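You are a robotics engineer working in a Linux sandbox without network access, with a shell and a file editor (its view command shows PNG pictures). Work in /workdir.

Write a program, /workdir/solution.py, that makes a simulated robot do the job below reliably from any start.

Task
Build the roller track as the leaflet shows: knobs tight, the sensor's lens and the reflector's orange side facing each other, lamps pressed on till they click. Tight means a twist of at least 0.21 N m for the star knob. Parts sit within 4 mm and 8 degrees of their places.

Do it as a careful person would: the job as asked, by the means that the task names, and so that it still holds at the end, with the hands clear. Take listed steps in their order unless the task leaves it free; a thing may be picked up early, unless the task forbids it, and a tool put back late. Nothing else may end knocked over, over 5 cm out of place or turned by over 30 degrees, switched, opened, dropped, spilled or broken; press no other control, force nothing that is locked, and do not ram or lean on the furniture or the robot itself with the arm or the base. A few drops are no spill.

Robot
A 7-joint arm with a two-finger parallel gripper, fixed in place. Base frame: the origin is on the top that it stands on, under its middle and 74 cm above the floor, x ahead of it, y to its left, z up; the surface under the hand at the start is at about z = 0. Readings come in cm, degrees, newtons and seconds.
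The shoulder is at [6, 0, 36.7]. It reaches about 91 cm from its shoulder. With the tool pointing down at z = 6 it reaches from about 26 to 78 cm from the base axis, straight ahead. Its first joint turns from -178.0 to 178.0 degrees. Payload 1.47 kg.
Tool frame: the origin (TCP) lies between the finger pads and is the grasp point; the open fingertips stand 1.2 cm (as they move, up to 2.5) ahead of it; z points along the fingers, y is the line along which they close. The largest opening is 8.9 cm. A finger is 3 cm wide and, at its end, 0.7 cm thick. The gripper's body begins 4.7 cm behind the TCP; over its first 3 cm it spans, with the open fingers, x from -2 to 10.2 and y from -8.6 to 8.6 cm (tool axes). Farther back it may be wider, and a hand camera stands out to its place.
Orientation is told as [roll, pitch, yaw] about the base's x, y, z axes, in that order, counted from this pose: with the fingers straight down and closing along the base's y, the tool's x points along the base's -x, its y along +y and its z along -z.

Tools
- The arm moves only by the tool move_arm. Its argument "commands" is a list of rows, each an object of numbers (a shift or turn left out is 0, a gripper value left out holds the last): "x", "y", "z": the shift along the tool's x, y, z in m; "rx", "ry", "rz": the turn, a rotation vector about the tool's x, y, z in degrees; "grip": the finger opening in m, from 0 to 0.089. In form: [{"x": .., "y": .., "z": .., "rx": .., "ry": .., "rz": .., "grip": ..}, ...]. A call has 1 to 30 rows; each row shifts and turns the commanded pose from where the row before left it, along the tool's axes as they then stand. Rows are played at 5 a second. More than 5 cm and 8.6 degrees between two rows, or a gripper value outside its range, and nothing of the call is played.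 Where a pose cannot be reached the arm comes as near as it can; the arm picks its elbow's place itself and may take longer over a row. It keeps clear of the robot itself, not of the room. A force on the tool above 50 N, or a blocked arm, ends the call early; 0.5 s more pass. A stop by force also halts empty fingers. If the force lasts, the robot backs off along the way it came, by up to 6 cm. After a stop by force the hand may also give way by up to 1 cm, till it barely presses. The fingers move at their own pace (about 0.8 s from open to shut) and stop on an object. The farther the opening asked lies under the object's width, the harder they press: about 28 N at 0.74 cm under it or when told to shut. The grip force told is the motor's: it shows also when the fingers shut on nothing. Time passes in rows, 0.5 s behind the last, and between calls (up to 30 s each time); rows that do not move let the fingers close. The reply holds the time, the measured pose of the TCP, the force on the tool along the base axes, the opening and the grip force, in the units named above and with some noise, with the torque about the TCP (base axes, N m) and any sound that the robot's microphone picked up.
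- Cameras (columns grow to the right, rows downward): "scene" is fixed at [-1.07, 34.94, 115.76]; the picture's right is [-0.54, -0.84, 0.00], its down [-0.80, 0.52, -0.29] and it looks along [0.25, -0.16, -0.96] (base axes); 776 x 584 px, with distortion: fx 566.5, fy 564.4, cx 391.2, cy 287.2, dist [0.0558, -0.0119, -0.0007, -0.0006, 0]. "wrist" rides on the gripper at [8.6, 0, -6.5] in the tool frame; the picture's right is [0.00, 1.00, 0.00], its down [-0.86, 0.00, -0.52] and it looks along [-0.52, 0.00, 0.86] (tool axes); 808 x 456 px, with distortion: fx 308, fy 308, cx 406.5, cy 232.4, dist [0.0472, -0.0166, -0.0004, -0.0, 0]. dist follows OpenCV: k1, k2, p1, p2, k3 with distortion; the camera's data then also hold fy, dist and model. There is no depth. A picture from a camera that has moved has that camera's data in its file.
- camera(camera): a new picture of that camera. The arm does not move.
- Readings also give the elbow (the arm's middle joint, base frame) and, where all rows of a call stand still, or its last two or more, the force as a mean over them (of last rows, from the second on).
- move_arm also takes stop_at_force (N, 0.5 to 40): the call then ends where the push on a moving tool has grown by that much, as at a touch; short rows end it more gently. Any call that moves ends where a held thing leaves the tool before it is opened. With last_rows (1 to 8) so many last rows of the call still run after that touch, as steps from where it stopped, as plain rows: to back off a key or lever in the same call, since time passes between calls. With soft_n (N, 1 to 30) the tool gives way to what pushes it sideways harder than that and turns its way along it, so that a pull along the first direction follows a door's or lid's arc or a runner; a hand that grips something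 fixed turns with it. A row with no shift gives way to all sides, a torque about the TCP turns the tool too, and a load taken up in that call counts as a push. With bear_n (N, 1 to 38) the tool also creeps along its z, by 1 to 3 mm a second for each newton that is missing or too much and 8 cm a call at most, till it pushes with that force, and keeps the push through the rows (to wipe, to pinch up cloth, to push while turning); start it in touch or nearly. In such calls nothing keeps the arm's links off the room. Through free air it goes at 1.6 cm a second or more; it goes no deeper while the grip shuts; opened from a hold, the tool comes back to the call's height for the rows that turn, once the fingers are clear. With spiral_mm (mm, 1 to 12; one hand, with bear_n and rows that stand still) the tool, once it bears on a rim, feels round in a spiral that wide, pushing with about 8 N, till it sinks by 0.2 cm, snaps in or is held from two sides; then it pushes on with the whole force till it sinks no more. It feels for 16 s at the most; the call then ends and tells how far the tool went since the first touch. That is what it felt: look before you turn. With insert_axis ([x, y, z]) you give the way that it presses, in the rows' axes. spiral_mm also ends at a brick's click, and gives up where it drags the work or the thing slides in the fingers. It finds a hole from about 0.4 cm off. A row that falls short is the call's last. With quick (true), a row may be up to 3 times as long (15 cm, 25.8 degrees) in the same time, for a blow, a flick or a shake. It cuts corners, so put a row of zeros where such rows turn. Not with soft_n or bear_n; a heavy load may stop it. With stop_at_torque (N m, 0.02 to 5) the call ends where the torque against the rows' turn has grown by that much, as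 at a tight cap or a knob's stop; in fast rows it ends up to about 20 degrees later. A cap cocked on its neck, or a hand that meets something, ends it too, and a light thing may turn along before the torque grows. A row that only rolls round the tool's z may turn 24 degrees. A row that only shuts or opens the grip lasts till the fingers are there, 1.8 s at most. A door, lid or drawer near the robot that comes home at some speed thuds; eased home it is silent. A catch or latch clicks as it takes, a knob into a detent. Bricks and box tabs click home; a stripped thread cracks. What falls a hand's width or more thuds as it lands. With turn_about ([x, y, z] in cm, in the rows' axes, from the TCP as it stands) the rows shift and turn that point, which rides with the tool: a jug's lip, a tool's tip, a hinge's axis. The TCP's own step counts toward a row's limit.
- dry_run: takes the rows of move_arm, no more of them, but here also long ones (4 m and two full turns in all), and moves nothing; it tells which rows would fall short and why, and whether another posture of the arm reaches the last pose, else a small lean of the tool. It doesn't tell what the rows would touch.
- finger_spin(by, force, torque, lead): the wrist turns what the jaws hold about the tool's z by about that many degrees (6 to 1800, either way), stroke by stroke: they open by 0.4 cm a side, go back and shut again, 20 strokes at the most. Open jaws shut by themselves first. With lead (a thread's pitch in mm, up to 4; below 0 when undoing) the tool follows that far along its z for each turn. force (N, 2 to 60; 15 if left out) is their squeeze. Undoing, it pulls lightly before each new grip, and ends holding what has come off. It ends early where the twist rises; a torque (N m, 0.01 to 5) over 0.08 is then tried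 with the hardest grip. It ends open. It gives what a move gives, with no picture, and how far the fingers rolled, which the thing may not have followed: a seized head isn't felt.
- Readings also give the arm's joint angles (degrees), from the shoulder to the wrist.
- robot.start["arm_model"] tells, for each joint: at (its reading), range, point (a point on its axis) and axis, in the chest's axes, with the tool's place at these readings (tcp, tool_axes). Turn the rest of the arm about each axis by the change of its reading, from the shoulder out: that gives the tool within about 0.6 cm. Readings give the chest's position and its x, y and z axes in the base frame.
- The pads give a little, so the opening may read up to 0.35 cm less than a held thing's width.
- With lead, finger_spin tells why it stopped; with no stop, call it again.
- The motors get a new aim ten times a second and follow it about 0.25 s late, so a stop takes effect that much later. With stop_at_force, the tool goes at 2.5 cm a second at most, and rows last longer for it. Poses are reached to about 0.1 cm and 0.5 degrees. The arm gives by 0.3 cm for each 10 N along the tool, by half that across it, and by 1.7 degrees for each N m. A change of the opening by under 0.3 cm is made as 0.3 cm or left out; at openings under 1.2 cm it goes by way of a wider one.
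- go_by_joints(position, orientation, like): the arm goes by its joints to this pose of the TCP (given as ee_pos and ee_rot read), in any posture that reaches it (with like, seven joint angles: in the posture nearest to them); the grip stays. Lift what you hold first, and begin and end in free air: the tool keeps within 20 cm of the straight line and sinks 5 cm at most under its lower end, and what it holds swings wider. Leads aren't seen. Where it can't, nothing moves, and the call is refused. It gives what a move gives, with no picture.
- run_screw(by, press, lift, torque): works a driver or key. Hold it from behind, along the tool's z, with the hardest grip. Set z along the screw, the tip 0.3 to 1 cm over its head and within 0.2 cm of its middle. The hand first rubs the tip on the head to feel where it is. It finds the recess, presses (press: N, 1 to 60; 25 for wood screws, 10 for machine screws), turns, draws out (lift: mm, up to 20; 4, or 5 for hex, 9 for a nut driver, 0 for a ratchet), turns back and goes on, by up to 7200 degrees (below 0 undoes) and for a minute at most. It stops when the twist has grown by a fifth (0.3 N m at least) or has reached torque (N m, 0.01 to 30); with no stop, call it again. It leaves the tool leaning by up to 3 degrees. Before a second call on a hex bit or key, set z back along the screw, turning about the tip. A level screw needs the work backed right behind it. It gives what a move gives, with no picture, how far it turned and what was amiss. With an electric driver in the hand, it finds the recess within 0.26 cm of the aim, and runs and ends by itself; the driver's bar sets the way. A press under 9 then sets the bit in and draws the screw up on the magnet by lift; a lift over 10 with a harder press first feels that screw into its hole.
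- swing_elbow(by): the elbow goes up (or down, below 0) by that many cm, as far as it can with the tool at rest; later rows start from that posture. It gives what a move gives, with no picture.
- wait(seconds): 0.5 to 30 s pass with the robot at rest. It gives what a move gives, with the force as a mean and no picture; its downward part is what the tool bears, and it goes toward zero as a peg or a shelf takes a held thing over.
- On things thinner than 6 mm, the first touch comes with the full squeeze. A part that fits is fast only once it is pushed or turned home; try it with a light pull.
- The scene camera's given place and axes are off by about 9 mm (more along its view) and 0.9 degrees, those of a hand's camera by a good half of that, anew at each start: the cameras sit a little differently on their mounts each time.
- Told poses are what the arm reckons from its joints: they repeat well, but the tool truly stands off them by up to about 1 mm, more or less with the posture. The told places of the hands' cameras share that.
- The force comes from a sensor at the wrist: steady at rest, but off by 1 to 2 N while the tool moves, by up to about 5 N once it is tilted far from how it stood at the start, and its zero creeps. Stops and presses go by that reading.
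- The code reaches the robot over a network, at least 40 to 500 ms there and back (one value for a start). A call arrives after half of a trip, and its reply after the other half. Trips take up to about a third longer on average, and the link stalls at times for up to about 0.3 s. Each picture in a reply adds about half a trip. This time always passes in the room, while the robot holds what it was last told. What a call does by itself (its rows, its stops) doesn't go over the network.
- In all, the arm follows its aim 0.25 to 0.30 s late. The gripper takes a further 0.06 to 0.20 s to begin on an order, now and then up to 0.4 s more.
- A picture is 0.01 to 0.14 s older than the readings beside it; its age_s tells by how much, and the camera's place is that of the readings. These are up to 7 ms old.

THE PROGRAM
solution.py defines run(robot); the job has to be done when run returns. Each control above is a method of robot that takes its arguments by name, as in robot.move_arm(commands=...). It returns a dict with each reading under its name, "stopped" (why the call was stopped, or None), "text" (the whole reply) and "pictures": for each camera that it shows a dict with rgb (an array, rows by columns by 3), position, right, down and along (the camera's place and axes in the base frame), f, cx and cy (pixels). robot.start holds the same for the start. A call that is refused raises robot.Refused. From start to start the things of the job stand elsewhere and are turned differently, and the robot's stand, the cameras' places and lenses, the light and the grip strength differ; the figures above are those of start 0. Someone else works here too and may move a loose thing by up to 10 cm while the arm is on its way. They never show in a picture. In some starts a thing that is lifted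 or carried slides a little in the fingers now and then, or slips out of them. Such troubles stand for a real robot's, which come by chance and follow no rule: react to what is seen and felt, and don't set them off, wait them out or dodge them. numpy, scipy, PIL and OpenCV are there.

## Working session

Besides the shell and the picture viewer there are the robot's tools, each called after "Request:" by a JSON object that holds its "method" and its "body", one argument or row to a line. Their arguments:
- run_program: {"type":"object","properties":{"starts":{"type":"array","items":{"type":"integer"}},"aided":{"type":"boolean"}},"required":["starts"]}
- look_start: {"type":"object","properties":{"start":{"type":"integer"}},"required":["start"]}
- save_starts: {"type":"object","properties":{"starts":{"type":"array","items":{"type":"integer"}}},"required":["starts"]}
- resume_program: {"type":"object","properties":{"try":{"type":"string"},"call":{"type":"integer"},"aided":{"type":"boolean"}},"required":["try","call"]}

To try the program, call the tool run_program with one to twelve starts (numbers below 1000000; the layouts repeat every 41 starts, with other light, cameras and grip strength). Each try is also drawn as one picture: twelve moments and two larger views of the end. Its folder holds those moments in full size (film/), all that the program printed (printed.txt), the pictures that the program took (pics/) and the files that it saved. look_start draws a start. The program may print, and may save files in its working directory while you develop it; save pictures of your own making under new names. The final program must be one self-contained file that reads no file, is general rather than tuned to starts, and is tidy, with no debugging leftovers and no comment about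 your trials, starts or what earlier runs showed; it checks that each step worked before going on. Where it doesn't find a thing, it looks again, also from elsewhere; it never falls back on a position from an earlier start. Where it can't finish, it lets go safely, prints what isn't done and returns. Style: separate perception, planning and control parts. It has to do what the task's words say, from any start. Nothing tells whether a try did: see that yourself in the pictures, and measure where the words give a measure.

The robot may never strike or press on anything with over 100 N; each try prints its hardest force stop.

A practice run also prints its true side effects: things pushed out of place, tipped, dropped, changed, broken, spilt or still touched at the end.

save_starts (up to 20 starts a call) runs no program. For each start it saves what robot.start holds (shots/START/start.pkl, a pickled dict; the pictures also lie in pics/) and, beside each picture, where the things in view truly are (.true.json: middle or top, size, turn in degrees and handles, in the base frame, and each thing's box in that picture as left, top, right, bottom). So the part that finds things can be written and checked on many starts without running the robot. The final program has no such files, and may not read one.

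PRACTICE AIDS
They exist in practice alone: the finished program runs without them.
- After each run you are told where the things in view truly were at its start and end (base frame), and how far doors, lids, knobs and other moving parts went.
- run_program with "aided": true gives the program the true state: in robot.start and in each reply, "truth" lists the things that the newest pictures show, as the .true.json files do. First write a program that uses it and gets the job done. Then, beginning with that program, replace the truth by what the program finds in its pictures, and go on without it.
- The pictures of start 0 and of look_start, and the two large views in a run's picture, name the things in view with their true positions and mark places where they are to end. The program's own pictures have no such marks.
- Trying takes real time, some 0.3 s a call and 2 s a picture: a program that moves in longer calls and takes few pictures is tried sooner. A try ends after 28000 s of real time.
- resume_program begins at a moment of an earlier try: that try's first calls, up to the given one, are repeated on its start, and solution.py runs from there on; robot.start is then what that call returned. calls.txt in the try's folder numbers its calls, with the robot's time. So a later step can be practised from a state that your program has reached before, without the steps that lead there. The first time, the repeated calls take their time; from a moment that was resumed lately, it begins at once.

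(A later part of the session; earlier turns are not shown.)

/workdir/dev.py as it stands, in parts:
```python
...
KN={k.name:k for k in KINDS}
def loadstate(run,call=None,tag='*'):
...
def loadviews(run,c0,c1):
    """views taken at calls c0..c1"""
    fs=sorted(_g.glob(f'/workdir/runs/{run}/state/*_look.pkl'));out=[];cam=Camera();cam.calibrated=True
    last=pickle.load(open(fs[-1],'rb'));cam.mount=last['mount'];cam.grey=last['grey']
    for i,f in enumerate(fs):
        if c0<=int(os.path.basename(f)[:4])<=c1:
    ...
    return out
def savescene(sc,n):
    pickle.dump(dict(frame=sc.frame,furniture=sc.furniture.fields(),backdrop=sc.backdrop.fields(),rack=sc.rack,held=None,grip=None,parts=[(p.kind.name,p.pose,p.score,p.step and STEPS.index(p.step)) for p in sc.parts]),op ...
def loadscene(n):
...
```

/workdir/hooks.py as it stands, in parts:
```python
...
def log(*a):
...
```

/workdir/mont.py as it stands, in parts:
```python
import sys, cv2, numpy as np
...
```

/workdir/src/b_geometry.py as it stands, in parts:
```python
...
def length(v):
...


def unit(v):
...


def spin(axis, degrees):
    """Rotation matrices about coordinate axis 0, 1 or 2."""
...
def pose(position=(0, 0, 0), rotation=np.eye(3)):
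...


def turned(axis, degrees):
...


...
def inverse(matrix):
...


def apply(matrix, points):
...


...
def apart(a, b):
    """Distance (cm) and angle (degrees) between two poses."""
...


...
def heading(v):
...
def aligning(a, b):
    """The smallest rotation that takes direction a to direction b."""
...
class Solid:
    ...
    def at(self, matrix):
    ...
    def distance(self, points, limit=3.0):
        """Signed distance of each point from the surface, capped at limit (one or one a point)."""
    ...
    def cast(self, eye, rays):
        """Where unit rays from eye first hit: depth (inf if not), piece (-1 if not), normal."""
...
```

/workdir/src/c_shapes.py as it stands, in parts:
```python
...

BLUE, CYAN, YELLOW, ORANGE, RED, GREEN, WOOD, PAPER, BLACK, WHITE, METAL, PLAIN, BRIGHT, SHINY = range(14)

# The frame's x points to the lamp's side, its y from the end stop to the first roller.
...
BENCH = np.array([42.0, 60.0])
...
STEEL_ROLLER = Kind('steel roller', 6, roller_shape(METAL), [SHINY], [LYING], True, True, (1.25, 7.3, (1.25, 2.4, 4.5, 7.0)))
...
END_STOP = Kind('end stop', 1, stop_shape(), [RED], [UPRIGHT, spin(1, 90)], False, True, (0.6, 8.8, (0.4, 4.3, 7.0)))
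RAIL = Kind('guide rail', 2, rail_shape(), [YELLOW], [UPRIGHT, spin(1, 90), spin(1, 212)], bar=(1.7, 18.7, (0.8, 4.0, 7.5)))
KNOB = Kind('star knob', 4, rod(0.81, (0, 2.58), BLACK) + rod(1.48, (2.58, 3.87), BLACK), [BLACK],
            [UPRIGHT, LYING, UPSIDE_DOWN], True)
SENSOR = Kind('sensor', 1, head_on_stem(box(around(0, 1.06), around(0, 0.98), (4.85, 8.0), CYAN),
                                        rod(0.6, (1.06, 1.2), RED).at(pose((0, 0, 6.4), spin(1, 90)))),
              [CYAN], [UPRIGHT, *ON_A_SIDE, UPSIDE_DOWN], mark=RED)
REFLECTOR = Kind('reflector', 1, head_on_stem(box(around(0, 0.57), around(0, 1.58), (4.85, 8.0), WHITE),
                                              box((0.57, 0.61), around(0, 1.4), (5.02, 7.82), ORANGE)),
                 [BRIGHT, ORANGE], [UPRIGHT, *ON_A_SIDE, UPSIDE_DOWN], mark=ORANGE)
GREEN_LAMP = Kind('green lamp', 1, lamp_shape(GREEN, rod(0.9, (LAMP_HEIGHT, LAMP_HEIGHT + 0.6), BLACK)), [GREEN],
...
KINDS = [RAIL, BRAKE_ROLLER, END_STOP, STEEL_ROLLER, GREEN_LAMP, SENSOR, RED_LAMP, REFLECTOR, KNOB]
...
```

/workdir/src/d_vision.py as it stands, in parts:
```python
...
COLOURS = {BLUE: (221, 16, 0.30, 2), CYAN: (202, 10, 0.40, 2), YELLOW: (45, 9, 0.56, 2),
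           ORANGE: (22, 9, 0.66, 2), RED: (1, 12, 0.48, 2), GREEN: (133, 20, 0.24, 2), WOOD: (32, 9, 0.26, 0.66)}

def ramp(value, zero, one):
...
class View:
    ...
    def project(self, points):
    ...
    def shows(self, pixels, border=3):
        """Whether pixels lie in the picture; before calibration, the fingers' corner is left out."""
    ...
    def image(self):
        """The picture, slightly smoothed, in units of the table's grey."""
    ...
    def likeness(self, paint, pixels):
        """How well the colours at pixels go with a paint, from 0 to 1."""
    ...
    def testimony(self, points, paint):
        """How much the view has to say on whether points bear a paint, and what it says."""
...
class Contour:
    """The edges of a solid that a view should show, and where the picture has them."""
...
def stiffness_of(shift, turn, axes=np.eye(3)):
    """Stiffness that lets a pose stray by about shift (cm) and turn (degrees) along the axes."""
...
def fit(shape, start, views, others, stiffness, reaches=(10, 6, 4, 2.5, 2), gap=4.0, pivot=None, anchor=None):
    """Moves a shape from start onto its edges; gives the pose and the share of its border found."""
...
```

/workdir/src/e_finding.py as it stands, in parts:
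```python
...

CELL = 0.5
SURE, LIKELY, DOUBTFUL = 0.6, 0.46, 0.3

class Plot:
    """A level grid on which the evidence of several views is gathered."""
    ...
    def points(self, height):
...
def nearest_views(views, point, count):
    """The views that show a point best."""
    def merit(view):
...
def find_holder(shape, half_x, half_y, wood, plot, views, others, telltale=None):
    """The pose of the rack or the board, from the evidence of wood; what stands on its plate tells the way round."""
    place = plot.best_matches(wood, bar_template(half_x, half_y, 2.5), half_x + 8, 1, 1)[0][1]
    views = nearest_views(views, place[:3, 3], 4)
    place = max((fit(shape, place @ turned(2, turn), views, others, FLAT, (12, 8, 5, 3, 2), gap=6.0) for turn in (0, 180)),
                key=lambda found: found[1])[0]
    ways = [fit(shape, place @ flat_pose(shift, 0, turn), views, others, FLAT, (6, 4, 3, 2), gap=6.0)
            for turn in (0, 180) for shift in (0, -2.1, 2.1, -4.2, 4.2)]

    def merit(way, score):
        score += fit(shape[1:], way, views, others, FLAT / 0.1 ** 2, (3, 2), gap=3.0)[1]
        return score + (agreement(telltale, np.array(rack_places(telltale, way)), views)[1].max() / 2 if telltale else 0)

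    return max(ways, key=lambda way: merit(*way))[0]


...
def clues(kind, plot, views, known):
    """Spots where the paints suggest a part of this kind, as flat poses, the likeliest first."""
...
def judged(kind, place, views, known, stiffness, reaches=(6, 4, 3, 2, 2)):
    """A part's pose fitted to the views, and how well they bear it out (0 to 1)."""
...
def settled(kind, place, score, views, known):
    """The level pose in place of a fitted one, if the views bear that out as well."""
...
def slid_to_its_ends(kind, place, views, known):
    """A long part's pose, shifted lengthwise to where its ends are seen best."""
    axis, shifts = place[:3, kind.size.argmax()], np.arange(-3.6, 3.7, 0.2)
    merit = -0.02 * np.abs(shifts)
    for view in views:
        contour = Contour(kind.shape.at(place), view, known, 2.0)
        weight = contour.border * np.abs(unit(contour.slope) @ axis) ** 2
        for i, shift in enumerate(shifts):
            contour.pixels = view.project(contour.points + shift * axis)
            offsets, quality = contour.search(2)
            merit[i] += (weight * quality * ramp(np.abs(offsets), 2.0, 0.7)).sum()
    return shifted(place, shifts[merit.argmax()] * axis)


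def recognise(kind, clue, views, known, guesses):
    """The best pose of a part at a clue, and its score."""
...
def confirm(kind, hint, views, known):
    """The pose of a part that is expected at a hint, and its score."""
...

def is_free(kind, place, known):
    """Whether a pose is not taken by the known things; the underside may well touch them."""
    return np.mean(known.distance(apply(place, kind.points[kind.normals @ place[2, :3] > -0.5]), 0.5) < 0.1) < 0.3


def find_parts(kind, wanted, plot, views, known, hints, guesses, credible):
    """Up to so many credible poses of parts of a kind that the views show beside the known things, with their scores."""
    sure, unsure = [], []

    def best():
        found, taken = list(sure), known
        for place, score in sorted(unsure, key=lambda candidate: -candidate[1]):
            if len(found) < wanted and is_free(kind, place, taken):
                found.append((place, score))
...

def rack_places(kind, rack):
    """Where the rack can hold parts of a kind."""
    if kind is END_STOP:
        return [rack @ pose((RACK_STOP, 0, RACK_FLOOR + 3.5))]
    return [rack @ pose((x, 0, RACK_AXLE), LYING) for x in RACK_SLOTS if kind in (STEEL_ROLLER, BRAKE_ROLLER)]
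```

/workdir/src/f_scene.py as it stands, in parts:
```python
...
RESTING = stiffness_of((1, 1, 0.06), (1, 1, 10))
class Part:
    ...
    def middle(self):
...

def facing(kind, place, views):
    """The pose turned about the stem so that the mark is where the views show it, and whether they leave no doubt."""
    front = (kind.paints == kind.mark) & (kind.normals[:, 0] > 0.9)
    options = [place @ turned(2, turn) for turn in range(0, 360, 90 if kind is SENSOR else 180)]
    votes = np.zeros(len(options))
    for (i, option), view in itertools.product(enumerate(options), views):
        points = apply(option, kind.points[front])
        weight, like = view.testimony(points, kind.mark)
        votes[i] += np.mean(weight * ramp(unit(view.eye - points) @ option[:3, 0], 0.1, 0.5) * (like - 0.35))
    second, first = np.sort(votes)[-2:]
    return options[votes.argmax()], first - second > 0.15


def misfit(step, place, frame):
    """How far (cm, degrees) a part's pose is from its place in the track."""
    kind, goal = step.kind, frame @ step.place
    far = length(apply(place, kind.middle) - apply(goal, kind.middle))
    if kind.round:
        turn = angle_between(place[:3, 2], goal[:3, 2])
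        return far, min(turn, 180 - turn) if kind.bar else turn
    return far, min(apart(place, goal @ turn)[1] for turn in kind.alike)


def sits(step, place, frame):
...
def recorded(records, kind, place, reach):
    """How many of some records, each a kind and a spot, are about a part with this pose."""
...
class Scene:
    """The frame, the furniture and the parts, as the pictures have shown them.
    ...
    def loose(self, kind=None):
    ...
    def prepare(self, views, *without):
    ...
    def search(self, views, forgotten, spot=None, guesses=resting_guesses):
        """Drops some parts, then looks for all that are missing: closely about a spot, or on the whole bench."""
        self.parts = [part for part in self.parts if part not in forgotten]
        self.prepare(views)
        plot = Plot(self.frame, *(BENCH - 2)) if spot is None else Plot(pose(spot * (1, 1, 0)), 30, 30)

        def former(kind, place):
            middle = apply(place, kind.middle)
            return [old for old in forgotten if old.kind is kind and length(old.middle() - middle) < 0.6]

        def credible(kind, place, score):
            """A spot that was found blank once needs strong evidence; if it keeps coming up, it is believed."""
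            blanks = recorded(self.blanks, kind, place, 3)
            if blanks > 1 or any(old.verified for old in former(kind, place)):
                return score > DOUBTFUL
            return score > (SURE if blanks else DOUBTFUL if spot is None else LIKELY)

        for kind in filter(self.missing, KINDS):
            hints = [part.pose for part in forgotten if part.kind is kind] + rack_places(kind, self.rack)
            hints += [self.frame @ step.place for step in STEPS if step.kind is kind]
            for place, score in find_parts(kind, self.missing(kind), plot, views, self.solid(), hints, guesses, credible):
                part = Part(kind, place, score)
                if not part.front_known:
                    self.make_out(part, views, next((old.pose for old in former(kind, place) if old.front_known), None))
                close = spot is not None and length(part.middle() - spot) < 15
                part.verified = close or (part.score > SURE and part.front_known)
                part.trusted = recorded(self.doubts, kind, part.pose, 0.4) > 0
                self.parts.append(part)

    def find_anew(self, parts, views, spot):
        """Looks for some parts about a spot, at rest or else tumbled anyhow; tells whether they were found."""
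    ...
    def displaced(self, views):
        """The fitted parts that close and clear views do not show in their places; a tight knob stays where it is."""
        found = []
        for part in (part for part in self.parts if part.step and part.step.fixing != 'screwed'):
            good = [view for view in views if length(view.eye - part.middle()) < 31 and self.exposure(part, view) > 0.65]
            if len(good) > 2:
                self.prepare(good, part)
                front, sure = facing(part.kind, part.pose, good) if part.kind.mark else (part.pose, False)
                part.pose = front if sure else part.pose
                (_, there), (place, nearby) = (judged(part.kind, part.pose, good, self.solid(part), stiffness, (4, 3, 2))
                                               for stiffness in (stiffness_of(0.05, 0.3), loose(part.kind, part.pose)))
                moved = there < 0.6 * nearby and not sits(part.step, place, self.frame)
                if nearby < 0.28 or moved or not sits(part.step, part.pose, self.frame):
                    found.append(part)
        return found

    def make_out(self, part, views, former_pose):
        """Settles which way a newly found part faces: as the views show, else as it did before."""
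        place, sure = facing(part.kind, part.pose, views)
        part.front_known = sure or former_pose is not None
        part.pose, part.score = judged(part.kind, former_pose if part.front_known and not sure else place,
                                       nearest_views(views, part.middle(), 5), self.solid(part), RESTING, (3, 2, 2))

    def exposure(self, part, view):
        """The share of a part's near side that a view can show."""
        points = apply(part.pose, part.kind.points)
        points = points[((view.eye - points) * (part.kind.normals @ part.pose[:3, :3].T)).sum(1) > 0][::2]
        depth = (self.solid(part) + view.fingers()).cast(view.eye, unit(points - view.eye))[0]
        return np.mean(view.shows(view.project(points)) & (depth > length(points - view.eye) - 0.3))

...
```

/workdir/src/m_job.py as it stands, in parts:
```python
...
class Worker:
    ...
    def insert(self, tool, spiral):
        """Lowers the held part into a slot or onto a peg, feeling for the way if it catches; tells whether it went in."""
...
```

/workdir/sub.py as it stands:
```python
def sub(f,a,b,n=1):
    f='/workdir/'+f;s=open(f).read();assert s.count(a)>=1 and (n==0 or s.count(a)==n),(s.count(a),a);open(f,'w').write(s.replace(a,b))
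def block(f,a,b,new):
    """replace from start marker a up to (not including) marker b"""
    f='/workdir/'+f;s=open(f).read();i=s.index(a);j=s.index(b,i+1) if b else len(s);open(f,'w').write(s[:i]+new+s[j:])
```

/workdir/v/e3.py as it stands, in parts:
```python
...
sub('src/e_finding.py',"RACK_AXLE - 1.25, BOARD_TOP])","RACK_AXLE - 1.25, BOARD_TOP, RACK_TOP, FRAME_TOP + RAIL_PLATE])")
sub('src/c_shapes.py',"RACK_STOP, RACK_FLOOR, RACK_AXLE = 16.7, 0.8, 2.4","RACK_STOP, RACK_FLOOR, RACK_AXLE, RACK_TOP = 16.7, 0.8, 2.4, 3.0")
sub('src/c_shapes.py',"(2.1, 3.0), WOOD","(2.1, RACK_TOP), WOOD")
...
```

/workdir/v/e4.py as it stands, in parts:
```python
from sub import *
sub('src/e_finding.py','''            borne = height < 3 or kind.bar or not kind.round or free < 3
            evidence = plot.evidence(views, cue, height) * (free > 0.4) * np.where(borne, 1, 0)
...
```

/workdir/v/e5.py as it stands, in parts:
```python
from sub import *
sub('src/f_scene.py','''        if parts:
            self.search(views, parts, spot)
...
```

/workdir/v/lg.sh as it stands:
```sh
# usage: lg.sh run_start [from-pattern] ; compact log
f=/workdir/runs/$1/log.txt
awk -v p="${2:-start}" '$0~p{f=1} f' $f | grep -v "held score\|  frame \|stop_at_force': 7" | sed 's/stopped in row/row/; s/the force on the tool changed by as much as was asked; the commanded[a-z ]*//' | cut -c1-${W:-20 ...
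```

```bash
cd /workdir && cp -r src src_034 && cat > v/e6.py <<'E'
import sys;sys.path.insert(0,'/workdir')
from sub import *
sub('src/c_shapes.py',"BLUE, CYAN, YELLOW, ORANGE, RED, GREEN, WOOD, PAPER, BLACK, WHITE, METAL, PLAIN, BRIGHT, SHINY = range(14)",
 "BLUE, CYAN, YELLOW, ORANGE, RED, GREEN, WOOD, PAPER, BLACK, WHITE, METAL, PLAIN, BRIGHT, SHINY = range(14)\nAMBER = -1")
sub('src/c_shapes.py',"(5.02, 7.82), ORANGE)),","(5.02, 7.82), AMBER)),")
sub('src/c_shapes.py',"UPSIDE_DOWN], mark=ORANGE)","UPSIDE_DOWN], mark=AMBER)")
sub('src/d_vision.py',"WOOD: (32, 9, 0.26, 0.66)}","WOOD: (32, 9, 0.26, 0.66),\n           AMBER: (27, 12, 0.58, 2)}")
sub('src/f_scene.py',"""        weight, like = view.testimony(points, kind.mark)
        votes[i] += np.mean(weight * ramp(unit(view.eye - points) @ option[:3, 0], 0.1, 0.5) * (like - 0.35))""",
"""        weight, marked = view.testimony(points, kind.mark)
        plain = view.likeness(kind.shape.paint[1], view.project(points))
        votes[i] += np.mean(weight * ramp(unit(view.eye - points) @ option[:3, 0], 0.1, 0.5) * (0.65 * marked - 0.35 * plain))""")
sub('src/e_finding.py','''def is_free(kind, place, known):''','''def old_edges(view, known):
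    """For each of some directions in a picture: the pixels near which the known things have such an edge."""
    contour, marks = Contour(known, view, None, 2.0), np.zeros((DIRECTIONS, *view.size[::-1]), np.uint8)
    for off in (-1, 0, 1):
        marks[((direction_of(contour.along) + off) % DIRECTIONS, *contour.pixels.round().astype(int).T[::-1])] = 1
    return ndimage.maximum_filter(marks, (1, 5, 5)) > 0


def direction_of(steps):
    return np.round(heading(steps.T) * DIRECTIONS / 180).astype(int) % DIRECTIONS


def novelty(kind, place, views, known):
    """The share of a part's outline, beyond chance, that the views show and the known things do not account for."""
    solid, gain, total = kind.shape.at(place), 0.0, 4.0
    for view in nearest_views(views, apply(place, kind.middle), 5):
        contour = Contour(solid, view, known, 3.0)
        offsets, quality = contour.search(2)
        old = old_edges(view, known)[(direction_of(contour.along), *contour.pixels.round().astype(int).T[::-1])]
        gain += (contour.border * ~old * (ramp(quality, 0.05, 0.4) * ramp(np.abs(offsets), 1.8, 0.8) - 0.3)).sum()
        total += Contour(solid, view, None, 3.0).border.sum()
    return gain / total


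def new_lines(view, known):
    """For each of some directions in a picture: how plainly a sharp straight edge of something unknown runs nearby."""
    light, grid, maps = np.log(view.image() + 0.12), np.stack(np.mgrid[-11:12, -11:12][::-1], -1), []
    for direction, old in enumerate(old_edges(view, known)):
        along_, across = np.moveaxis(grid @ spin(2, 180 * direction / DIRECTIONS)[:2, :2], -1, 0)
        kernel = across * np.exp(-across ** 2 / 1.5 - along_ ** 2 / 50)
        change = length(cv2.filter2D(light, -1, kernel / (kernel * across).sum()))
        maps.append(cv2.dilate(ramp(change - cv2.GaussianBlur(change, (0, 0), 3), 0.008, 0.05) * ~old, np.ones((7, 7))))
    return np.array(maps)


def fallen_rollers(kind, plot, views, known):
    """The likeliest poses of a roller that has fallen onto other things: each way that it can lie, tried by its flanks."""
    cells, sky = plot.points(0.0), apply(plot.centre, 2000 * Z)
    rays = unit(cells.reshape(-1, 3) - sky)
    depth = np.concatenate([known.cast(sky, strip)[0] for strip in np.array_split(rays, 8)])
    ground = np.maximum(sky[2] + rays[:, 2] * np.minimum(depth, 3000), 0).reshape(cells.shape[:2])
    ball = 1.25 ** 2 - (np.mgrid[-2:3, -2:3] ** 2).sum(0) * CELL ** 2
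    under_body = ndimage.grey_dilation(ground, footprint=ball > 0, structure=np.sqrt(np.abs(ball)))
    spans, views = np.array([1.0, 2.7, 4.4, 6.1, 8.3]), nearest_views(views, plot.centre[:3, 3], 6)
    lines, found = [new_lines(view, known) for view in views], []
    for yaw in range(0, 180, 3):
        way = spin(2, yaw) @ X
        low, high = (np.array([ndimage.shift(under_body if span < 7 else ground + 0.3, -side * span / CELL * way[:2], order=0,
                                             mode='nearest').ravel() for span in spans]) for side in (-1, 1))
        slopes = ((high - low[:, None]) / (spans + spans[:, None])[..., None]).reshape(len(spans) ** 2, -1)
        heights = np.repeat(low, len(spans), 0) + slopes * np.repeat(spans, len(spans))[:, None]
        height, slope = (np.take_along_axis(a, heights.argmax(0)[None], 0)[0] for a in (heights, slopes))
        raised = (height > 1.4) & (height < 11) & (np.abs(slope) < 1)
        middles = (cells.reshape(-1, 3) + height[:, None] * Z)[raised]
        axes = unit(plot.centre[:3, :3] @ way + slope[raised, None] * Z)
        merits = sum(flank_evidence(view, maps, middles, axes) for view, maps in zip(views, lines))
        found += [(merits[i], pose(middles[i], aligning(Z, axes[i]))) for i in np.argsort(-merits)[:10]]
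    kept = []
    for _, place in sorted(found, key=lambda candidate: -candidate[0]):
        if len(kept) < 8 and all(apart(place, other)[0] > 3 or abs(place[:3, 2] @ other[:3, 2]) < 0.99 for other in kept):
            kept.append(place)
    rough = (fit(kind.shape, place, views, known, loose(kind, place), (9, 6, 4), pivot=kind.middle)[0] for place in kept)
    return [slid_to_its_ends(kind, place, views, known) for place in rough]


def flank_evidence(view, lines, middles, axes):
    """How far a view's new lines run along both flanks of rollers."""
    ends = np.array([middles + 6.5 * side * axes for side in (-1, 1)])
    pixels, radii = view.project(ends), 1.25 * view.focal[0] / np.maximum((ends - view.eye) @ view.pose[:3, 2], 5)
    across, direction, total = unit(pixels[1] - pixels[0])[:, ::-1] * (1, -1), direction_of(pixels[1] - pixels[0]), 0.0
    for side, share in itertools.product((-1, 1), np.linspace(0, 1, 7)):
        spots = np.tensordot((1 - share, share), pixels + side * radii[..., None] * across, 1)
        column, row = np.clip(spots.round(), 0, view.size - 1).astype(int).T
        total = total + view.shows(spots) * (lines[direction, row, column] - 0.25)
    return total


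def is_free(kind, place, known):''')
sub('src/e_finding.py',"CELL = 0.5\n","CELL, DIRECTIONS = 0.5, 12\n")
E
./py v/e6.py && cat > v/t12.py <<'E'
from dev import *
def go(run,c0,c1,spot):
    d,sc=loadstate(run,c0+1,'look');vs=loadviews(run,c0,c1)
    sc.parts=[p for p in sc.parts if not(p.kind is STEEL_ROLLER and p.step is None and length(p.middle()-apply(sc.frame,spot))<1)]
    sc.prepare(vs);known=sc.solid();k=STEEL_ROLLER
    t=time.time();hs=fallen_rollers(k,Plot(pose(apply(sc.frame,spot)*(1,1,0)),30,30),vs,known);print(run,time.time()-t,[apply(inverse(sc.frame),np.array(t['centre'])) for t in vs[0].truth if 'steel' in t['name']])
    for h in hs:
        P,s=confirm(k,h,vs,known);t=time.time();print('  ',apply(inverse(sc.frame),P[:3,3]),P[:3,2],round(s,2),round(novelty(k,P,vs,known),2),round(time.time()-t,1))
go('034_start8',104,116,(2.83,7.7,2))
go('034_start8',120,129,(.11,10.88,4.25))
go('031_start6',89,102,(0,13.7,2))
E
./py v/t12.py
```

```text
034_start8 8.429158926010132 [array([-23.2 ,  41.01,   1.19]), array([0.08, 8.59, 5.29]), array([ 0.08, 17.79,  5.29]), array([ 0.08, 13.29,  5.29]), array([1.87, 3.19, 4.39]), array([27.9 , 36.57,  1.18])]
   [1.81 3.2  4.38] [0.88 0.13 0.45] 0.76 0.43 0.7
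   [ 0.55 10.28  7.46] [ 1.    0.01 -0.01] 0.24 -0.01 0.7
   [ 0.22 12.12  7.77] [-0.87  0.5   0.01] 0.19 -0.08 0.8
   [ 0.25 11.25  7.63] [ 0.9   0.44 -0.04] 0.17 -0.08 0.7
   [-0.63 10.25  7.49] [ 1.    0.01 -0.  ] 0.23 -0.03 0.7
   [-0.31 10.37  7.34] [-0.98  0.1  -0.15] 0.22 -0.04 0.7
   [-0.17 10.12  7.74] [-0.89  0.46  0.  ] 0.22 -0.08 0.7
   [-0.05  7.68  7.74] [0.85 0.52 0.  ] 0.2 -0.08 0.7
034_start8 8.213089227676392 [array([-23.2 ,  41.01,   1.19]), array([0.08, 8.59, 5.29]), array([ 0.08, 17.79,  5.29]), array([ 0.08, 13.29,  5.29]), array([1.87, 3.19, 4.39]), array([27.9 , 36.57,  1.18])]
   [1.84 3.2  4.4 ] [0.88 0.13 0.45] 0.8 0.43 0.7
   [0.19 7.45 7.55] [ 0.99  0.03 -0.11] 0.12 -0.05 0.9
   [ 0.5  12.06  6.75] [ 1.   -0.01 -0.  ] 0.21 0.04 0.9
   [ 0.1  14.79  7.35] [ 1.   -0.   -0.05] 0.06 0.0 0.8
   [ 1.54 11.34  7.92] [-0.87  0.49  0.01] 0.18 -0.09 0.7
   [ 0.23 10.48  7.81] [-0.86  0.51  0.03] 0.16 -0.11 0.7
   [0.79 7.07 7.74] [-0.91  0.41  0.  ] 0.24 -0.06 0.7
   [ 0.68 10.27  7.51] [ 0.93  0.35 -0.08] 0.15 -0.07 0.7
031_start6 5.091108798980713 [array([-22.42,  39.18,   1.19]), array([ 0.21, 13.12,  5.29]), array([ 7.17, 37.8 ,  2.39]), array([ 0.12, 17.82,  5.29]), array([19.78, 38.16,  2.39]), array([23.98, 38.35,  2.39])]
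   [ 0.09 13.11  5.28] [-1. -0. -0.] 0.74 0.4 0.4
   [ 0.86 12.21  3.28] [0.95 0.12 0.3 ] 0.37 0.05 0.4
   [ 0.23 12.43  4.  ] [-0.92  0.18  0.34] 0.35 0.06 0.4
   [-0.29 12.26  3.68] [-0.96  0.13  0.23] 0.4 0.11 0.4
   [-0.23 13.19  4.31] [ 0.98 -0.02 -0.21] 0.39 0.07 0.4
   [ 0.41 13.04  4.04] [0.98 0.02 0.18] 0.43 0.1 0.4
   [-0.11 11.76  3.35] [0.87 0.29 0.41] 0.17 -0.01 0.4
   [ 0.08 12.    2.94] [-0.85  0.35  0.4 ] 0.0 -0.07 0.4
```

```bash
cd /workdir && cat > v/e7.py <<'E'
import sys;sys.path.insert(0,'/workdir')
from sub import *
sub('src/c_shapes.py',"BLUE, CYAN, YELLOW, ORANGE, RED, GREEN, WOOD, PAPER, BLACK, WHITE, METAL, PLAIN, BRIGHT, SHINY = range(14)\nAMBER = -1",
 "AMBER, BLUE, CYAN, YELLOW, ORANGE, RED, GREEN, WOOD, PAPER, BLACK, WHITE, METAL, PLAIN, BRIGHT, SHINY = range(-1, 14)")
block('src/e_finding.py','def find_parts(','def rack_places(','''def find_parts(kind, wanted, plot, views, known, hints, guesses, merit):
    """Up to so many poses of parts of a kind that the views show beside the known things, with their merits."""
    sure, unsure = [], []

    def best():
        found, taken = list(sure), known
        for place, score in sorted(unsure, key=lambda candidate: -candidate[1]):
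            if len(found) < wanted and is_free(kind, place, taken):
                found.append((place, score))
                taken = taken + kind.shape.at(place)
        return found

    def attempts():
        for hint in hints:
            if is_free(kind, hint, known):
                yield confirm(kind, hint, views, known)
        if kind is STEEL_ROLLER and guesses is tumbled_guesses:
            yield from (confirm(kind, hint, views, known) for hint in fallen_rollers(kind, plot, views, known))
            return
        for rank, clue in enumerate(clues(kind, plot, views, known)[:2 * wanted + 40]):
            if rank > 2 * wanted + 10 and sum(score > LIKELY for _, score in best()) == wanted:
                break
            if known.distance(clue[None, :3, 3])[0] > 0:
                yield recognise(kind, clue, views, known, guesses)

    for place, score in attempts():
        score = merit(kind, place, score, known) if score > DOUBTFUL and is_free(kind, place, known) else 0
        if score:
            (sure if score > SURE else unsure).append((place, score))
            known = known + kind.shape.at(place) if score > SURE else known
        if len(sure) == wanted:
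            break
    return best()


''')
block('src/f_scene.py','        def credible(kind, place, score):','        for kind in filter(self.missing, KINDS):','''        def merit(kind, place, score, known):
            """What a find is worth. One at a spot that was found blank needs strong evidence, unless it keeps coming up."""
            blanks, familiar = recorded(self.blanks, kind, place, 3), any(old.verified for old in former(kind, place))
            if closely:
                score = min(score, DOUBTFUL + 1.6 * (novelty(kind, place, views, known) - 0.04))
            least = DOUBTFUL if blanks > 1 or familiar else SURE if blanks else 0.42 if closely else DOUBTFUL
            return score * (score > least)

''')
sub('src/f_scene.py',"hints, guesses, credible)","hints, guesses, merit)")
sub('src/f_scene.py',"        plot = Plot(self.frame, *(BENCH - 2)) if spot is None else Plot(pose(spot * (1, 1, 0)), 30, 30)\n",
"        plot = Plot(self.frame, *(BENCH - 2)) if spot is None else Plot(pose(spot * (1, 1, 0)), 30, 30)\n        closely = spot is not None or guesses is tumbled_guesses\n")
E
./py v/e7.py && cat > v/bench.py <<'E'
from dev import *
import dev,glob
def events():
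    out=[]
    for run in sorted(os.listdir('runs')):
        f=f'runs/{run}/log.txt'
        if int(run[:3])<27 or not os.path.exists(f) or not glob.glob(f'runs/{run}/state/*_look.pkl'): continue
        L=open(f).read().split('\n');stock=True;seen=[]
        for i,l in enumerate(L):
            if 'ADVANCE' in l or 'SETBACK' in l: stock=False
            if 'SURVEY' in l: stock=True
            m=re.search(r"#(\d+) +look_again (\[.*?\]) \[(.*?)\]",l)
            if m:
                nx=next((x for x in L[i+1:] if re.search('search|ADVANCE|SETBACK|END|DISPLACED|look_again|SURVEY',x)),None)
                if not nx or not re.search(r'#(\d+)',nx): continue
                kinds=eval(m[2]);spot=np.array(m[3].split(),float)
                if any(k==kinds and length(s-spot)<1 for k,s in seen): continue
                seen.append((kinds,spot))
                out.append((run,int(m[1]),int(re.search(r'#(\d+)',nx)[1]),kinds,spot,stock,L[i-1][13:60]))
    return out
def setup(ev):
    run,c0,c1,kinds,spot,stock,why=ev
    vs=loadviews(run,c0+1,c1)
    if len(vs)<2: return None
    d,sc=loadstate(run,vs[0].call,'look');spot=apply(sc.frame,spot);parts=[]
    for p in sc.parts: p.verified=not stock
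    for k in kinds:
        c=[p for p in sc.parts if p.kind.name==k and p.step is None and p not in parts and (length(p.middle()-spot)<.2 or parts)]
        parts.append(min(c,key=lambda p:length(p.middle()-spot)) if c else Part(KN[k],pose(spot+15*Z),0))
    truth={}
    for v in vs:
        for t in v.truth or []: truth[(t['name'],tuple(np.round(t['centre'])))]=t
    return sc,vs,spot,parts,[(t['name'],np.array(t['centre'])) for t in truth.values()]
def terr(kind,P,truth):
    return min((length(apply(P,kind.middle)-c) for n,c in truth if kind.name.split()[-1] in n and (' ' not in kind.name or kind.name.split()[0] in n or kind in(RAIL,KNOB,END_STOP))),default=-1)
if __name__=='__main__':
    evs=events();k,n=int(sys.argv[1]),int(sys.argv[2]);pat=sys.argv[3] if len(sys.argv)>3 else ''
    evs=[e for e in evs if e[3] and not e[5] and re.search(pat,f'{e[0]}#{e[1]} {e[3]}')]
    G=Scene.search.__globals__;nov=G['novelty']
    for ev in evs[k::n]:
        s=setup(ev)
        if not s: continue
        sc,vs,spot,parts,truth=s;old=list(sc.parts);t=time.time();logs=[]
        def nv(kind,place,views,known):
            r=nov(kind,place,views,known);logs.append(f"{sys._getframe(1).f_locals['score']:.2f}/{r:.2f}/e{terr(kind,place,truth):.1f}");return r
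        G['novelty']=nv
        ok=sc.find_anew(parts,vs,spot);t=time.time()-t
        dis=[p.step.name for p in sc.displaced(vs)] if ok else ''
        print(f'{ev[0]}#{ev[1]}',ev[3],len(vs),f'{t:.0f}s',ok,[(p.kind.name,apply(inverse(sc.frame),p.middle()).round(1).tolist(),round(float(p.pose[2,2]),2),round(float(p.score),2),f'ERR {terr(p.kind,p.pose,truth):.1f}') for p in sc.parts if p not in old],'DISPL' if dis else '',dis or '','\n      ',' '.join(logs),flush=True)
E
./py -c "
import sys;sys.path.insert(0,'v')
from bench import *
e=events();print(len(e),sum(1 for x in e if x[3] and not x[5]),sum(1 for x in e if not x[3]))"; (timeout 570 ./py v/bench.py 0 2 034_ > v/b0.txt 2>&1 & timeout 570 ./py v/bench.py 1 2 034_ > v/b1.txt 2>&1; wait); cat v/b0.txt v/b1.txt | cut -c1-260
```

```text
244 99 37
034_start10#463 ['star knob'] 5 2s True [('star knob', [19.7, -14.6, 1.9], -1.0, 0.75, 'ERR 0.1')]   
       0.75/0.44/e0.1
034_start11#261 ['brake roller'] 2 1s True [('brake roller', [39.0, 23.5, 1.7], 0.03, 0.73, 'ERR 0.5')]   
       0.60/0.16/e1.0 0.90/0.31/e0.5
034_start11#349 ['end stop'] 5 1s True [('end stop', [19.3, 34.7, 4.3], 1.0, 0.69, 'ERR 0.1')]   
       0.69/0.37/e0.1
034_start13#321 ['guide rail'] 3 20s True [('guide rail', [10.2, -19.0, 8.8], -0.71, 0.8, 'ERR 0.3'), ('end stop', [-0.7, -18.7, 6.5], 1.0, 0.58, 'ERR 0.6')]   
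       0.48/0.16/e5.9 0.55/0.33/e0.1 0.48/0.18/e5.9 0.80/0.43/e0.3 0.58/0.38/e0.6 0.52/0.34/e0.2 0.69/0.15/e5.9 0.74/0.16/e6.4
034_start14#360 ['star knob'] 5 1s True [('star knob', [-12.0, -53.8, 1.5], -0.0, 0.8, 'ERR 0.1')]   
       0.80/0.51/e0.1
034_start14#736 ['reflector'] 5 3s True [('reflector', [12.5, -4.0, 8.2], 1.0, 0.74, 'ERR 0.1')]   
       0.34/0.08/e0.1 0.74/0.24/e0.1
034_start15#305 ['guide rail'] 5 63s True [('guide rail', [-9.6, 1.9, 7.4], 1.0, 0.38, 'ERR 0.2')] DISPL ['roller 4', 'roller 5'] 
       0.61/0.09/e0.3 0.62/0.09/e0.2 0.62/0.09/e0.2 0.34/-0.03/e24.4 0.61/0.09/e0.3 0.62/0.09/e0.2 0.62/0.09/e0.2 0.52/0.03/e5.9 0.45/-0.00/e5.5 0.54/0.05/e0.5 0.38/-0.02/e21.0 0.45/0.05/e12.9 0.53/0.02/e0.9 0.51/0.03/e0.7
034_start15#664 ['sensor'] 5 7s True [('sensor', [5.9, -35.7, 1.4], -0.17, 0.49, 'ERR 0.5')]   
       0.41/0.07/e4.6 0.49/0.15/e0.5
034_start15#738 ['sensor'] 5 4s True [('sensor', [11.5, -31.0, 1.0], 0.0, 0.71, 'ERR 0.3')]   
       0.52/0.27/e0.2
034_start15#811 ['sensor'] 4 2s True [('sensor', [-12.6, -4.0, 8.1], 1.0, 0.6, 'ERR 0.1')]   
       0.60/0.23/e0.1
034_start17#625 ['green lamp'] 5 1s True [('green lamp', [19.8, -29.8, 2.0], 1.0, 0.84, 'ERR -1.0')]   
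       0.84/0.55/e-1.0
034_start17#857 ['reflector'] 4 43s False []   
       0.33/-0.09/e28.0 0.31/0.00/e15.3 0.32/-0.00/e15.4 0.37/-0.05/e28.6 0.32/-0.12/e26.4 0.43/-0.04/e24.1 0.33/-0.00/e19.7 0.54/-0.02/e16.2 0.56/-0.02/e17.2 0.51/-0.02/e11.7 0.39/-0.15/e25.7
034_start17#1008 ['reflector'] 4 42s False []   
       0.39/-0.08/e14.0 0.32/-0.03/e53.4 0.38/-0.06/e28.3 0.31/0.00/e6.8 0.46/-0.07/e12.8 0.38/-0.00/e15.7
034_start17#1050 ['reflector'] 5 50s False []   
       0.43/-0.02/e26.1 0.33/-0.01/e15.7 0.44/0.01/e58.2 0.46/-0.01/e54.3 0.33/0.03/e13.2 0.43/0.03/e16.4 0.30/-0.07/e6.2
034_start18#553 ['reflector'] 5 34s True [('reflector', [16.0, -8.4, 0.6], -0.0, 0.47, 'ERR 4.8')]   
       0.47/0.18/e4.8 0.39/0.07/e1.6
034_start18#590 ['reflector'] 5 2s True [('reflector', [15.4, -10.3, 0.6], -0.0, 0.75, 'ERR 0.1')]   
       0.75/0.44/e0.1
034_start8#120 ['steel roller'] 4 23s True [('steel roller', [1.8, 3.2, 4.4], 0.45, 0.79, 'ERR 0.0')]   
       0.46/-0.04/e2.4 0.36/0.02/e4.1 0.36/-0.07/e8.2 0.34/-0.00/e4.0 0.34/0.01/e4.3 0.36/-0.03/e4.5 0.32/-0.02/e5.7 0.34/-0.00/e4.0 0.39/-0.12/e11.7 0.79/0.41/e0.0
034_start8#317 ['steel roller'] 3 2s True [('steel roller', [29.7, -32.5, 1.2], -0.0, 0.69, 'ERR 0.1')]   
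       0.69/0.40/e0.1
034_start8#658 ['steel roller'] 5 27s False []   
       0.58/-0.01/e2.5 0.58/0.06/e3.7 0.51/0.06/e3.9 0.37/-0.03/e4.2 0.48/0.00/e3.0 0.61/0.03/e3.3 0.52/0.03/e3.1 0.49/0.03/e3.5 0.37/-0.03/e4.2
034_start10#752 ['reflector'] 5 4s True [('reflector', [12.6, -3.9, 8.2], 1.0, 0.76, 'ERR 0.1')]   
       0.36/0.15/e0.1 0.76/0.33/e0.1
034_start13#306 ['guide rail'] 4 32s True [('guide rail', [4.8, -18.4, 9.9], -0.73, 0.65, 'ERR 5.7')]   
       0.43/0.00/e21.4 0.65/0.29/e5.7
034_start13#352 ['guide rail'] 5 3s True [('guide rail', [11.8, -28.4, 1.2], 1.0, 0.94, 'ERR 0.0')]   
       0.94/0.64/e0.0
034_start14#659 ['red lamp'] 5 3s True [('red lamp', [16.6, 0.5, 1.8], 1.0, 0.71, 'ERR -1.0')]   
       0.71/0.36/e-1.0
034_start14#760 ['reflector'] 4 30s False []   
       0.36/-0.07/e52.7 0.31/-0.04/e17.0
034_start15#356 ['steel roller'] 4 2s True [('steel roller', [0.1, 4.0, 5.3], -0.0, 0.79, 'ERR 0.1')] DISPL ['far guide rail'] 
       0.38/0.08/e3.0 0.79/0.39/e0.1
034_start15#702 ['sensor'] 5 2s True [('sensor', [6.0, -35.7, 1.4], -0.17, 0.27, 'ERR 0.4')]   
       0.64/0.33/e0.0 0.64/0.33/e0.0
034_start15#776 ['sensor'] 5 4s True [('sensor', [15.1, -30.1, 4.0], 1.0, 0.61, 'ERR 0.1')]   
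       0.60/0.30/e0.1 0.59/0.30/e0.1 0.59/0.30/e0.1
034_start17#104 ['star knob'] 4 10s True [('star knob', [4.7, -22.0, 1.5], -0.0, 0.74, 'ERR 0.1')]   
       0.44/0.13/e0.3 0.35/-0.01/e25.1 0.74/0.44/e0.1
034_start17#702 ['reflector'] 5 3s True [('reflector', [12.5, -4.0, 8.2], 1.0, 0.67, 'ERR 0.0')]   
       0.32/0.12/e0.1 0.67/0.28/e0.0
034_start17#875 ['reflector'] 5 44s False []   
       
034_start17#1031 ['reflector'] 5 20s True [('reflector', [12.6, -4.0, 8.2], 1.0, 0.74, 'ERR 0.1')]   
       0.43/0.12/e0.1
034_start18#451 ['star knob'] 2 1s True [('star knob', [-10.0, 15.2, 8.7], 1.0, 0.62, 'ERR 0.1')]   
       0.62/0.36/e0.1
034_start18#569 ['reflector'] 5 17s True [('reflector', [14.6, -13.0, 0.9], 0.06, 0.6, 'ERR 0.4')]   
       0.43/0.14/e4.8 0.43/0.14/e4.8 0.61/0.30/e0.4
034_start8#104 ['steel roller'] 5 27s True [('steel roller', [1.8, 3.2, 4.4], 0.45, 0.76, 'ERR 0.1')]   
       0.35/0.01/e4.3 0.52/-0.02/e3.3 0.47/0.07/e3.4 0.40/0.04/e3.7 0.57/0.08/e8.6 0.37/-0.06/e8.3 0.37/-0.00/e11.4 0.38/0.05/e3.9 0.87/0.16/e6.9 0.86/0.16/e7.1 0.76/0.43/e0.1
034_start8#174 ['steel roller'] 2 1s True [('steel roller', [28.5, 36.6, 1.2], 0.0, 0.77, 'ERR 0.1')]   
       0.77/0.49/e0.1
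034_start8#594 ['steel roller'] 4 19s False []   
       0.41/-0.00/e3.8 0.35/-0.00/e2.9 0.63/0.07/e3.8 0.40/0.02/e3.3 0.44/0.03/e4.0 0.35/0.00/e3.5
```

```bash
cd /workdir && cat > v/e8.py <<'E'
import sys;sys.path.insert(0,'/workdir')
from sub import *
sub('src/e_finding.py',"""        gain += (contour.border * ~old * (""","""        old &= ~((contour.paints < WOOD) & contour.own).any(1)
        gain += (contour.border * ~old * (""")
sub('src/e_finding.py',"np.arange(-3.6, 3.7, 0.2)","np.arange(-kind.size.max() / 5, kind.size.max() / 5, 0.2)")
sub('src/e_finding.py',"""                           key=lambda found: found[1])
    return settled(kind, place, score, views, known) if score > 0.2 else (place, score)


def confirm""","""                           key=lambda found: found[1])
    if kind.mark is not None and score > 0.2 and abs(place[2, 2]) < 0.9:
        head = pose(kind.shape.centre[1])
        others = (place @ head @ turned(0, turn) @ inverse(head) for turn in ((180,) if kind is SENSOR else (90, 180, 270)))
        place, score = max((place, score), *(judged(kind, other, views, known, loose(kind, other)) for other in others),
                           key=lambda found: found[1])
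    return settled(kind, place, score, views, known) if score > 0.2 else (place, score)


def confirm""")
block('src/f_scene.py','def facing(','def misfit(','''def facing(kind, place, views, former=None):
    """The pose turned about the stem so that the mark is where the views show it, else as it was; and whether that is known."""
    front = (kind.paints == kind.mark) & (kind.normals[:, 0] > 0.9)
    options = [place @ turned(2, turn) for turn in range(0, 360, 90 if kind is SENSOR else 180)]
    votes = np.zeros(len(options))
    for (i, option), view in itertools.product(enumerate(options), views):
        points = apply(option, kind.points[front])
        weight, marked = view.testimony(points, kind.mark)
        plain = view.likeness(kind.shape.paint[1], view.project(points))
        votes[i] += np.mean(weight * ramp(unit(view.eye - points) @ option[:3, 0], 0.1, 0.5) * (0.65 * marked - 0.35 * plain))
    second, first = np.sort(votes)[-2:]
    if first - second < 0.15 and former is not None:
        return min(options, key=lambda option: apart(option, former)[1]), True
    return options[votes.argmax()], first - second > 0.15


''')
block('src/f_scene.py','    def make_out(','    def exposure(','''    def make_out(self, part, views, former):
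        """Settles which way a newly found part faces."""
        place, part.front_known = facing(part.kind, part.pose, views, former)
        part.pose = judged(part.kind, place, nearest_views(views, part.middle(), 5), self.solid(part), RESTING, (3, 2, 2))[0]

''')
sub('src/f_scene.py',"""                front, sure = facing(part.kind, part.pose, good) if part.kind.mark else (part.pose, False)
                part.pose = front if sure else part.pose
""","""                if part.kind.mark is not None:
                    part.pose = facing(part.kind, part.pose, good, part.pose)[0]
""")
E
./py v/e8.py && cat > v/bench2.py <<'E'
from dev import *
sys.path.insert(0,'/workdir/v')
from bench import *
k,n=int(sys.argv[1]),int(sys.argv[2]);pat=sys.argv[3] if len(sys.argv)>3 else ''
evs=[e for e in events() if not e[5] and re.search(pat,f'{e[0]}#{e[1]} {e[3]}') and abs(e[4][0])<22 and abs(e[4][1])<30]
for ev in evs[k::n]:
    s=setup(ev)
    if not s: continue
    sc,vs,spot,parts,truth=s;out=[]
    for part in [p for p in sc.parts if p.step and p.step.fixing!='screwed']:
        good=[v for v in vs if length(v.eye-part.middle())<31 and sc.exposure(part,v)>.65]
        if len(good)>2:
            sc.prepare(good,part);P=part.pose
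            if part.kind.mark is not None: P=facing(part.kind,P,good,P)[0]
            (_,there),(place,nearby)=(judged(part.kind,P,good,sc.solid(part),st,(4,3,2)) for st in (stiffness_of(.05,.3),loose(part.kind,P)))
            far,turn=misfit(part.step,place,sc.frame);te=terr(part.kind,sc.frame@part.step.place,truth)
            flag=nearby<.28 or (there<.6*nearby and not sits(part.step,place,sc.frame)) or not sits(part.step,P,sc.frame)
            print(f'{ev[0]}#{ev[1]} {part.step.name.replace(" ","_")} n {len(good)} there {there:.2f} nearby {nearby:.2f} far {far:.2f} turn {turn:.1f} true {te:.2f}','FLAG' if flag else '',flush=True)
E
(timeout 570 ./py v/bench2.py 0 2 > v/b0.txt 2>&1 & timeout 570 ./py v/bench2.py 1 2 > v/b1.txt 2>&1; wait); cat v/b0.txt v/b1.txt | wc -l; cat v/b0.txt v/b1.txt | awk '/FLAG/ || $6<0.4 || ($14>0.45 && $14<3) || !/there/' | sort | cut -c1-160
```

```text
330
027_start0#614 green_lamp n 3 there 0.23 nearby 0.35 far 0.35 turn 0.6 true -1.00 
027_start0#614 reflector n 4 there 0.38 nearby 0.46 far 0.33 turn 0.4 true 0.03 
027_start0#614 roller_7 n 4 there 0.31 nearby 0.33 far 0.12 turn 0.2 true 0.09 
031_start28#415 end_stop n 4 there 0.08 nearby 0.09 far 0.12 turn 1.7 true 0.30 FLAG
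031_start6#650 green_lamp n 3 there 0.38 nearby 0.44 far 0.05 turn 2.1 true -1.00 
032_start2#1031 green_lamp n 3 there 0.39 nearby 0.46 far 0.09 turn 2.1 true -1.00 
032_start2#255 end_stop n 5 there 0.18 nearby 0.19 far 0.18 turn 1.4 true 0.50 FLAG
033_start16#279 roller_5 n 5 there 0.11 nearby 0.11 far 0.08 turn 0.4 true 0.08 FLAG
033_start16#279 roller_6 n 5 there 0.00 nearby 0.00 far 0.12 turn 1.4 true 0.10 FLAG
033_start16#977 green_lamp n 3 there 0.38 nearby 0.43 far 0.04 turn 0.8 true -1.00 
034_start10#729 red_lamp n 3 there 0.35 nearby 0.42 far 0.16 turn 1.0 true -1.00 
034_start11#819 red_lamp n 3 there 0.38 nearby 0.43 far 0.20 turn 1.5 true -1.00 
034_start13#306 end_stop n 4 there 0.04 nearby 0.06 far 0.27 turn 2.4 true 0.24 FLAG
034_start14#713 red_lamp n 3 there 0.36 nearby 0.42 far 0.18 turn 0.8 true -1.00 
034_start14#736 red_lamp n 5 there 0.39 nearby 0.30 far 0.18 turn 1.8 true -1.00 
034_start15#248 roller_6 n 3 there 0.38 nearby 0.45 far 0.23 turn 0.7 true 0.07 
034_start15#248 roller_8 n 3 there 0.30 nearby 0.53 far 0.34 turn 1.0 true 0.29 
034_start15#305 roller_4 n 3 there 0.23 nearby 0.44 far 0.48 turn 1.3 true 0.07 FLAG
034_start15#305 roller_5 n 3 there 0.16 nearby 0.50 far 0.47 turn 0.4 true 0.07 FLAG
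034_start15#356 far_guide_rail n 3 there 0.45 nearby 0.92 far 0.80 turn 1.9 true 0.66 FLAG
034_start15#869 red_lamp n 3 there 0.11 nearby 0.20 far 0.20 turn 2.8 true -1.00 FLAG
034_start15#869 reflector n 3 there 0.17 nearby 0.19 far 0.16 turn 4.0 true 0.18 FLAG
034_start15#869 roller_3 n 3 there 0.22 nearby 0.43 far 0.26 turn 1.5 true 0.25 
034_start15#869 roller_4 n 3 there 0.15 nearby 0.46 far 0.36 turn 1.4 true 0.07 FLAG
034_start15#869 roller_5 n 3 there 0.33 nearby 0.40 far 0.14 turn 3.1 true 0.07 
034_start15#869 roller_6 n 3 there 0.34 nearby 0.52 far 0.32 turn 1.1 true 0.07 
034_start15#869 roller_7 n 3 there 0.32 nearby 0.59 far 0.33 turn 1.5 true 0.07 
034_start17#1031 green_lamp n 4 there 0.36 nearby 0.34 far 0.06 turn 0.7 true -1.00 
034_start17#679 red_lamp n 3 there 0.37 nearby 0.46 far 0.14 turn 1.4 true -1.00 
```

```bash
cd /workdir && W=170 bash v/lg.sh 034_start15 | head -30; grep -h "  frame " runs/034_start15/log.txt | head -12; for r in runs/03[1-4]*; do echo -n "$(basename $r) "; grep -h "refit approach" $r/log.txt | grep -o "err \[.*\]" | tr -d 'er[]' | awk '{s+=sqrt($1*$1+$2*$2+$3*$3);n++; a[n]=sqrt($1*$1+$2*$2+$3*$3)} END{asort(a); printf "%.2f ", a[int(n/2)]}' 2>/dev/null || echo -n x;  grep "END" $r/log.txt | cut -c14-; done
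```

```text
     0 #0    start
    49 #39     search 16 views cpu 13.03 [('guide rail', [3.0, -32.0, 1.2], 1.0, 0.74), ('guide rail', [1.9, -26.2, 1.2], 1.0, 0.83), ('brake roller', [-24.4, 28.3, 1.2],
    49 #39    look_again ['end stop'] [22.9  41.4   4.29]
    76 #44     search 18 views cpu 4.18 [('end stop', [23.0, 41.4, 4.6], 1.0, 0.49)]  []
    76 #44   ADVANCE roller 1
    76 #44    MOVE star knob at [ -0.1 -19.8   1.5] -> [-33.  21.  -0.] lean 36,60 cost 3.5,9.0,8.9 op 3.8,4.8 ways 2
    90 #49     refit approach star knob score 0.68 moved [0.46 1.48] 
    96 #51     grasped w 2.99
   129 #68     lowered, above -0.3
   137 #71     refit leave star knob score 0.74 moved [0.31 0.11] 
   137 #71   ADVANCE roller 1
   137 #71    MOVE steel roller at [-5.1 34.8  2.4] -> roller 1 lean 6,2 cost 0.3,1.4,0.2 op 3.2,4.3 ways 2
   143 #75     refit approach steel roller score 0.75 moved [0.11 0.09] err [0.16 0.13 0.04]
   150 #77     grasped w 2.48
   168 #86     lowered, above -0.01
   173 #89     refit leave steel roller score 0.79 moved [0.11 0.24] err [0.2  0.05 0.01]
   173 #89   ADVANCE roller 2
   173 #89    MOVE steel roller at [-9.2 33.9  2.4] -> roller 2 lean 2,2 cost 0.3,0.1,0.5 op 4.3,3.2 ways 2
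   177 #92     refit approach steel roller score 0.65 moved [0.09 0.24] err [0.08 0.08 0.01]
   184 #94     grasped w 2.44
   201 #103    lowered, above 0.01
   206 #106    refit leave steel roller score 0.69 moved [0.04 0.23] err [0.11 0.03 0.01]
   206 #106  ADVANCE roller 3
   206 #106   MOVE steel roller at [ 3.1 36.8  2.4] -> roller 3 lean 6,2 cost 0.3,1.6,0.5 op 3.2,3.2 ways 2
   211 #109    refit approach steel roller score 0.52 moved [0.11 0.32] err [0.1  0.08 0.05]
   217 #111    grasped w 2.48
   235 #121    lowered, above 0.05
   242 #124    refit leave steel roller score 0.64 moved [0.06 0.08] err [ 0.11 -0.    0.01]
   242 #124  ADVANCE roller 4
   242 #124   MOVE steel roller at [ 7.3 37.7  2.4] -> roller 4 lean 6,2 cost 0.3,1.4,0.5 op 3.2,3.2 ways 2
   157 #80     frame [ 0.13 -0.08  0.02] [-0.03  0.02  0.02]
   159 #82     frame [ 0.15 -0.1   0.03] [-0.04  0.03  0.01]
   162 #84     frame [ 0.01 -0.12  0.02] [-0.02  0.01  0.03]
   190 #97     frame [ 0.12 -0.05  0.03] [-0.03  0.01  0.02]
   193 #99     frame [ 0.15 -0.08  0.04] [-0.03  0.02 -0.01]
   195 #101    frame [ 0.04 -0.03  0.02] [-0.01  0.01 -0.03]
   225 #115    frame [ 0.1  -0.09  0.03] [0.   0.01 0.02]
   227 #117    frame [ 0.13 -0.12  0.05] [-0.01  0.02 -0.01]
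   230 #119    frame [ 0.04 -0.12  0.01] [-0.02  0.    0.03]
   260 #133    frame [ 0.08 -0.09  0.02] [ 0.  0. -0.]
   263 #135    frame [ 0.13 -0.09  0.04] [ 0.02  0.02 -0.02]
   266 #137    frame [0.18 0.01 0.04] [ 0.01  0.01 -0.01]
031_start1 0.07 END frame [32.59  9.01  0.01] -0.01
031_start12 0.08 END frame [32.53 14.04  0.  ] 0.01
031_start28 0.11 END frame [32.59  9.02  0.  ] 0.03
031_start4 0.09 END frame [ 29.4  -16.68   0.  ] -45.01
031_start6 0.12 END frame [32.43 14.08  0.01] 0.16
032_start19 0.10 END frame [32.44  9.02 -0.  ] 0.08
032_start2 0.09 END frame [32.49  9.06  0.01] 0.03
032_start22 0.07 END frame [32.48  4.02  0.  ] -0.0
032_start7 0.07 END frame [32.51  9.    0.01] 0.01
033_start16 0.09 END frame [32.43  9.02 -0.  ] 0.04
033_start19 0.09  = find_holder(RACK, 18, 9.45, laden, plot, views, self.backdrop, END_STOP)
033_start21 0.07 END frame [32.53 13.99  0.01] 0.01
033_start23 0.08 END frame [32.45  4.06 -0.01] 0.02
033_start24 0.09 END frame [32.4  9.  -0. ] 0.03
033_start26 0.05 END frame [32.51 14.03  0.01] -0.03
033_start27 0.10 END frame [32.53  9.07  0.  ] 0.13
033_start5 0.15 END frame [32.43 14.06  0.01] 0.15
034_start10 0.08 END frame [32.5   8.99  0.01] 0.01
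034_start11 0.09 END frame [32.54  9.03  0.  ] 0.03
034_start13 0.04 END frame [32.49  9.04  0.  ] 0.06
034_start14 0.09 END frame [32.53  9.05  0.  ] 0.06
034_start15 0.19 END frame [32.55 19.1   0.01] 0.02
034_start17 0.07 END frame [32.51  9.03  0.  ] 0.09
034_start18 0.08 END frame [32.53  8.98  0.01] 0.03
034_start8 0.08 END frame [32.53 19.01  0.01] 0.04
```

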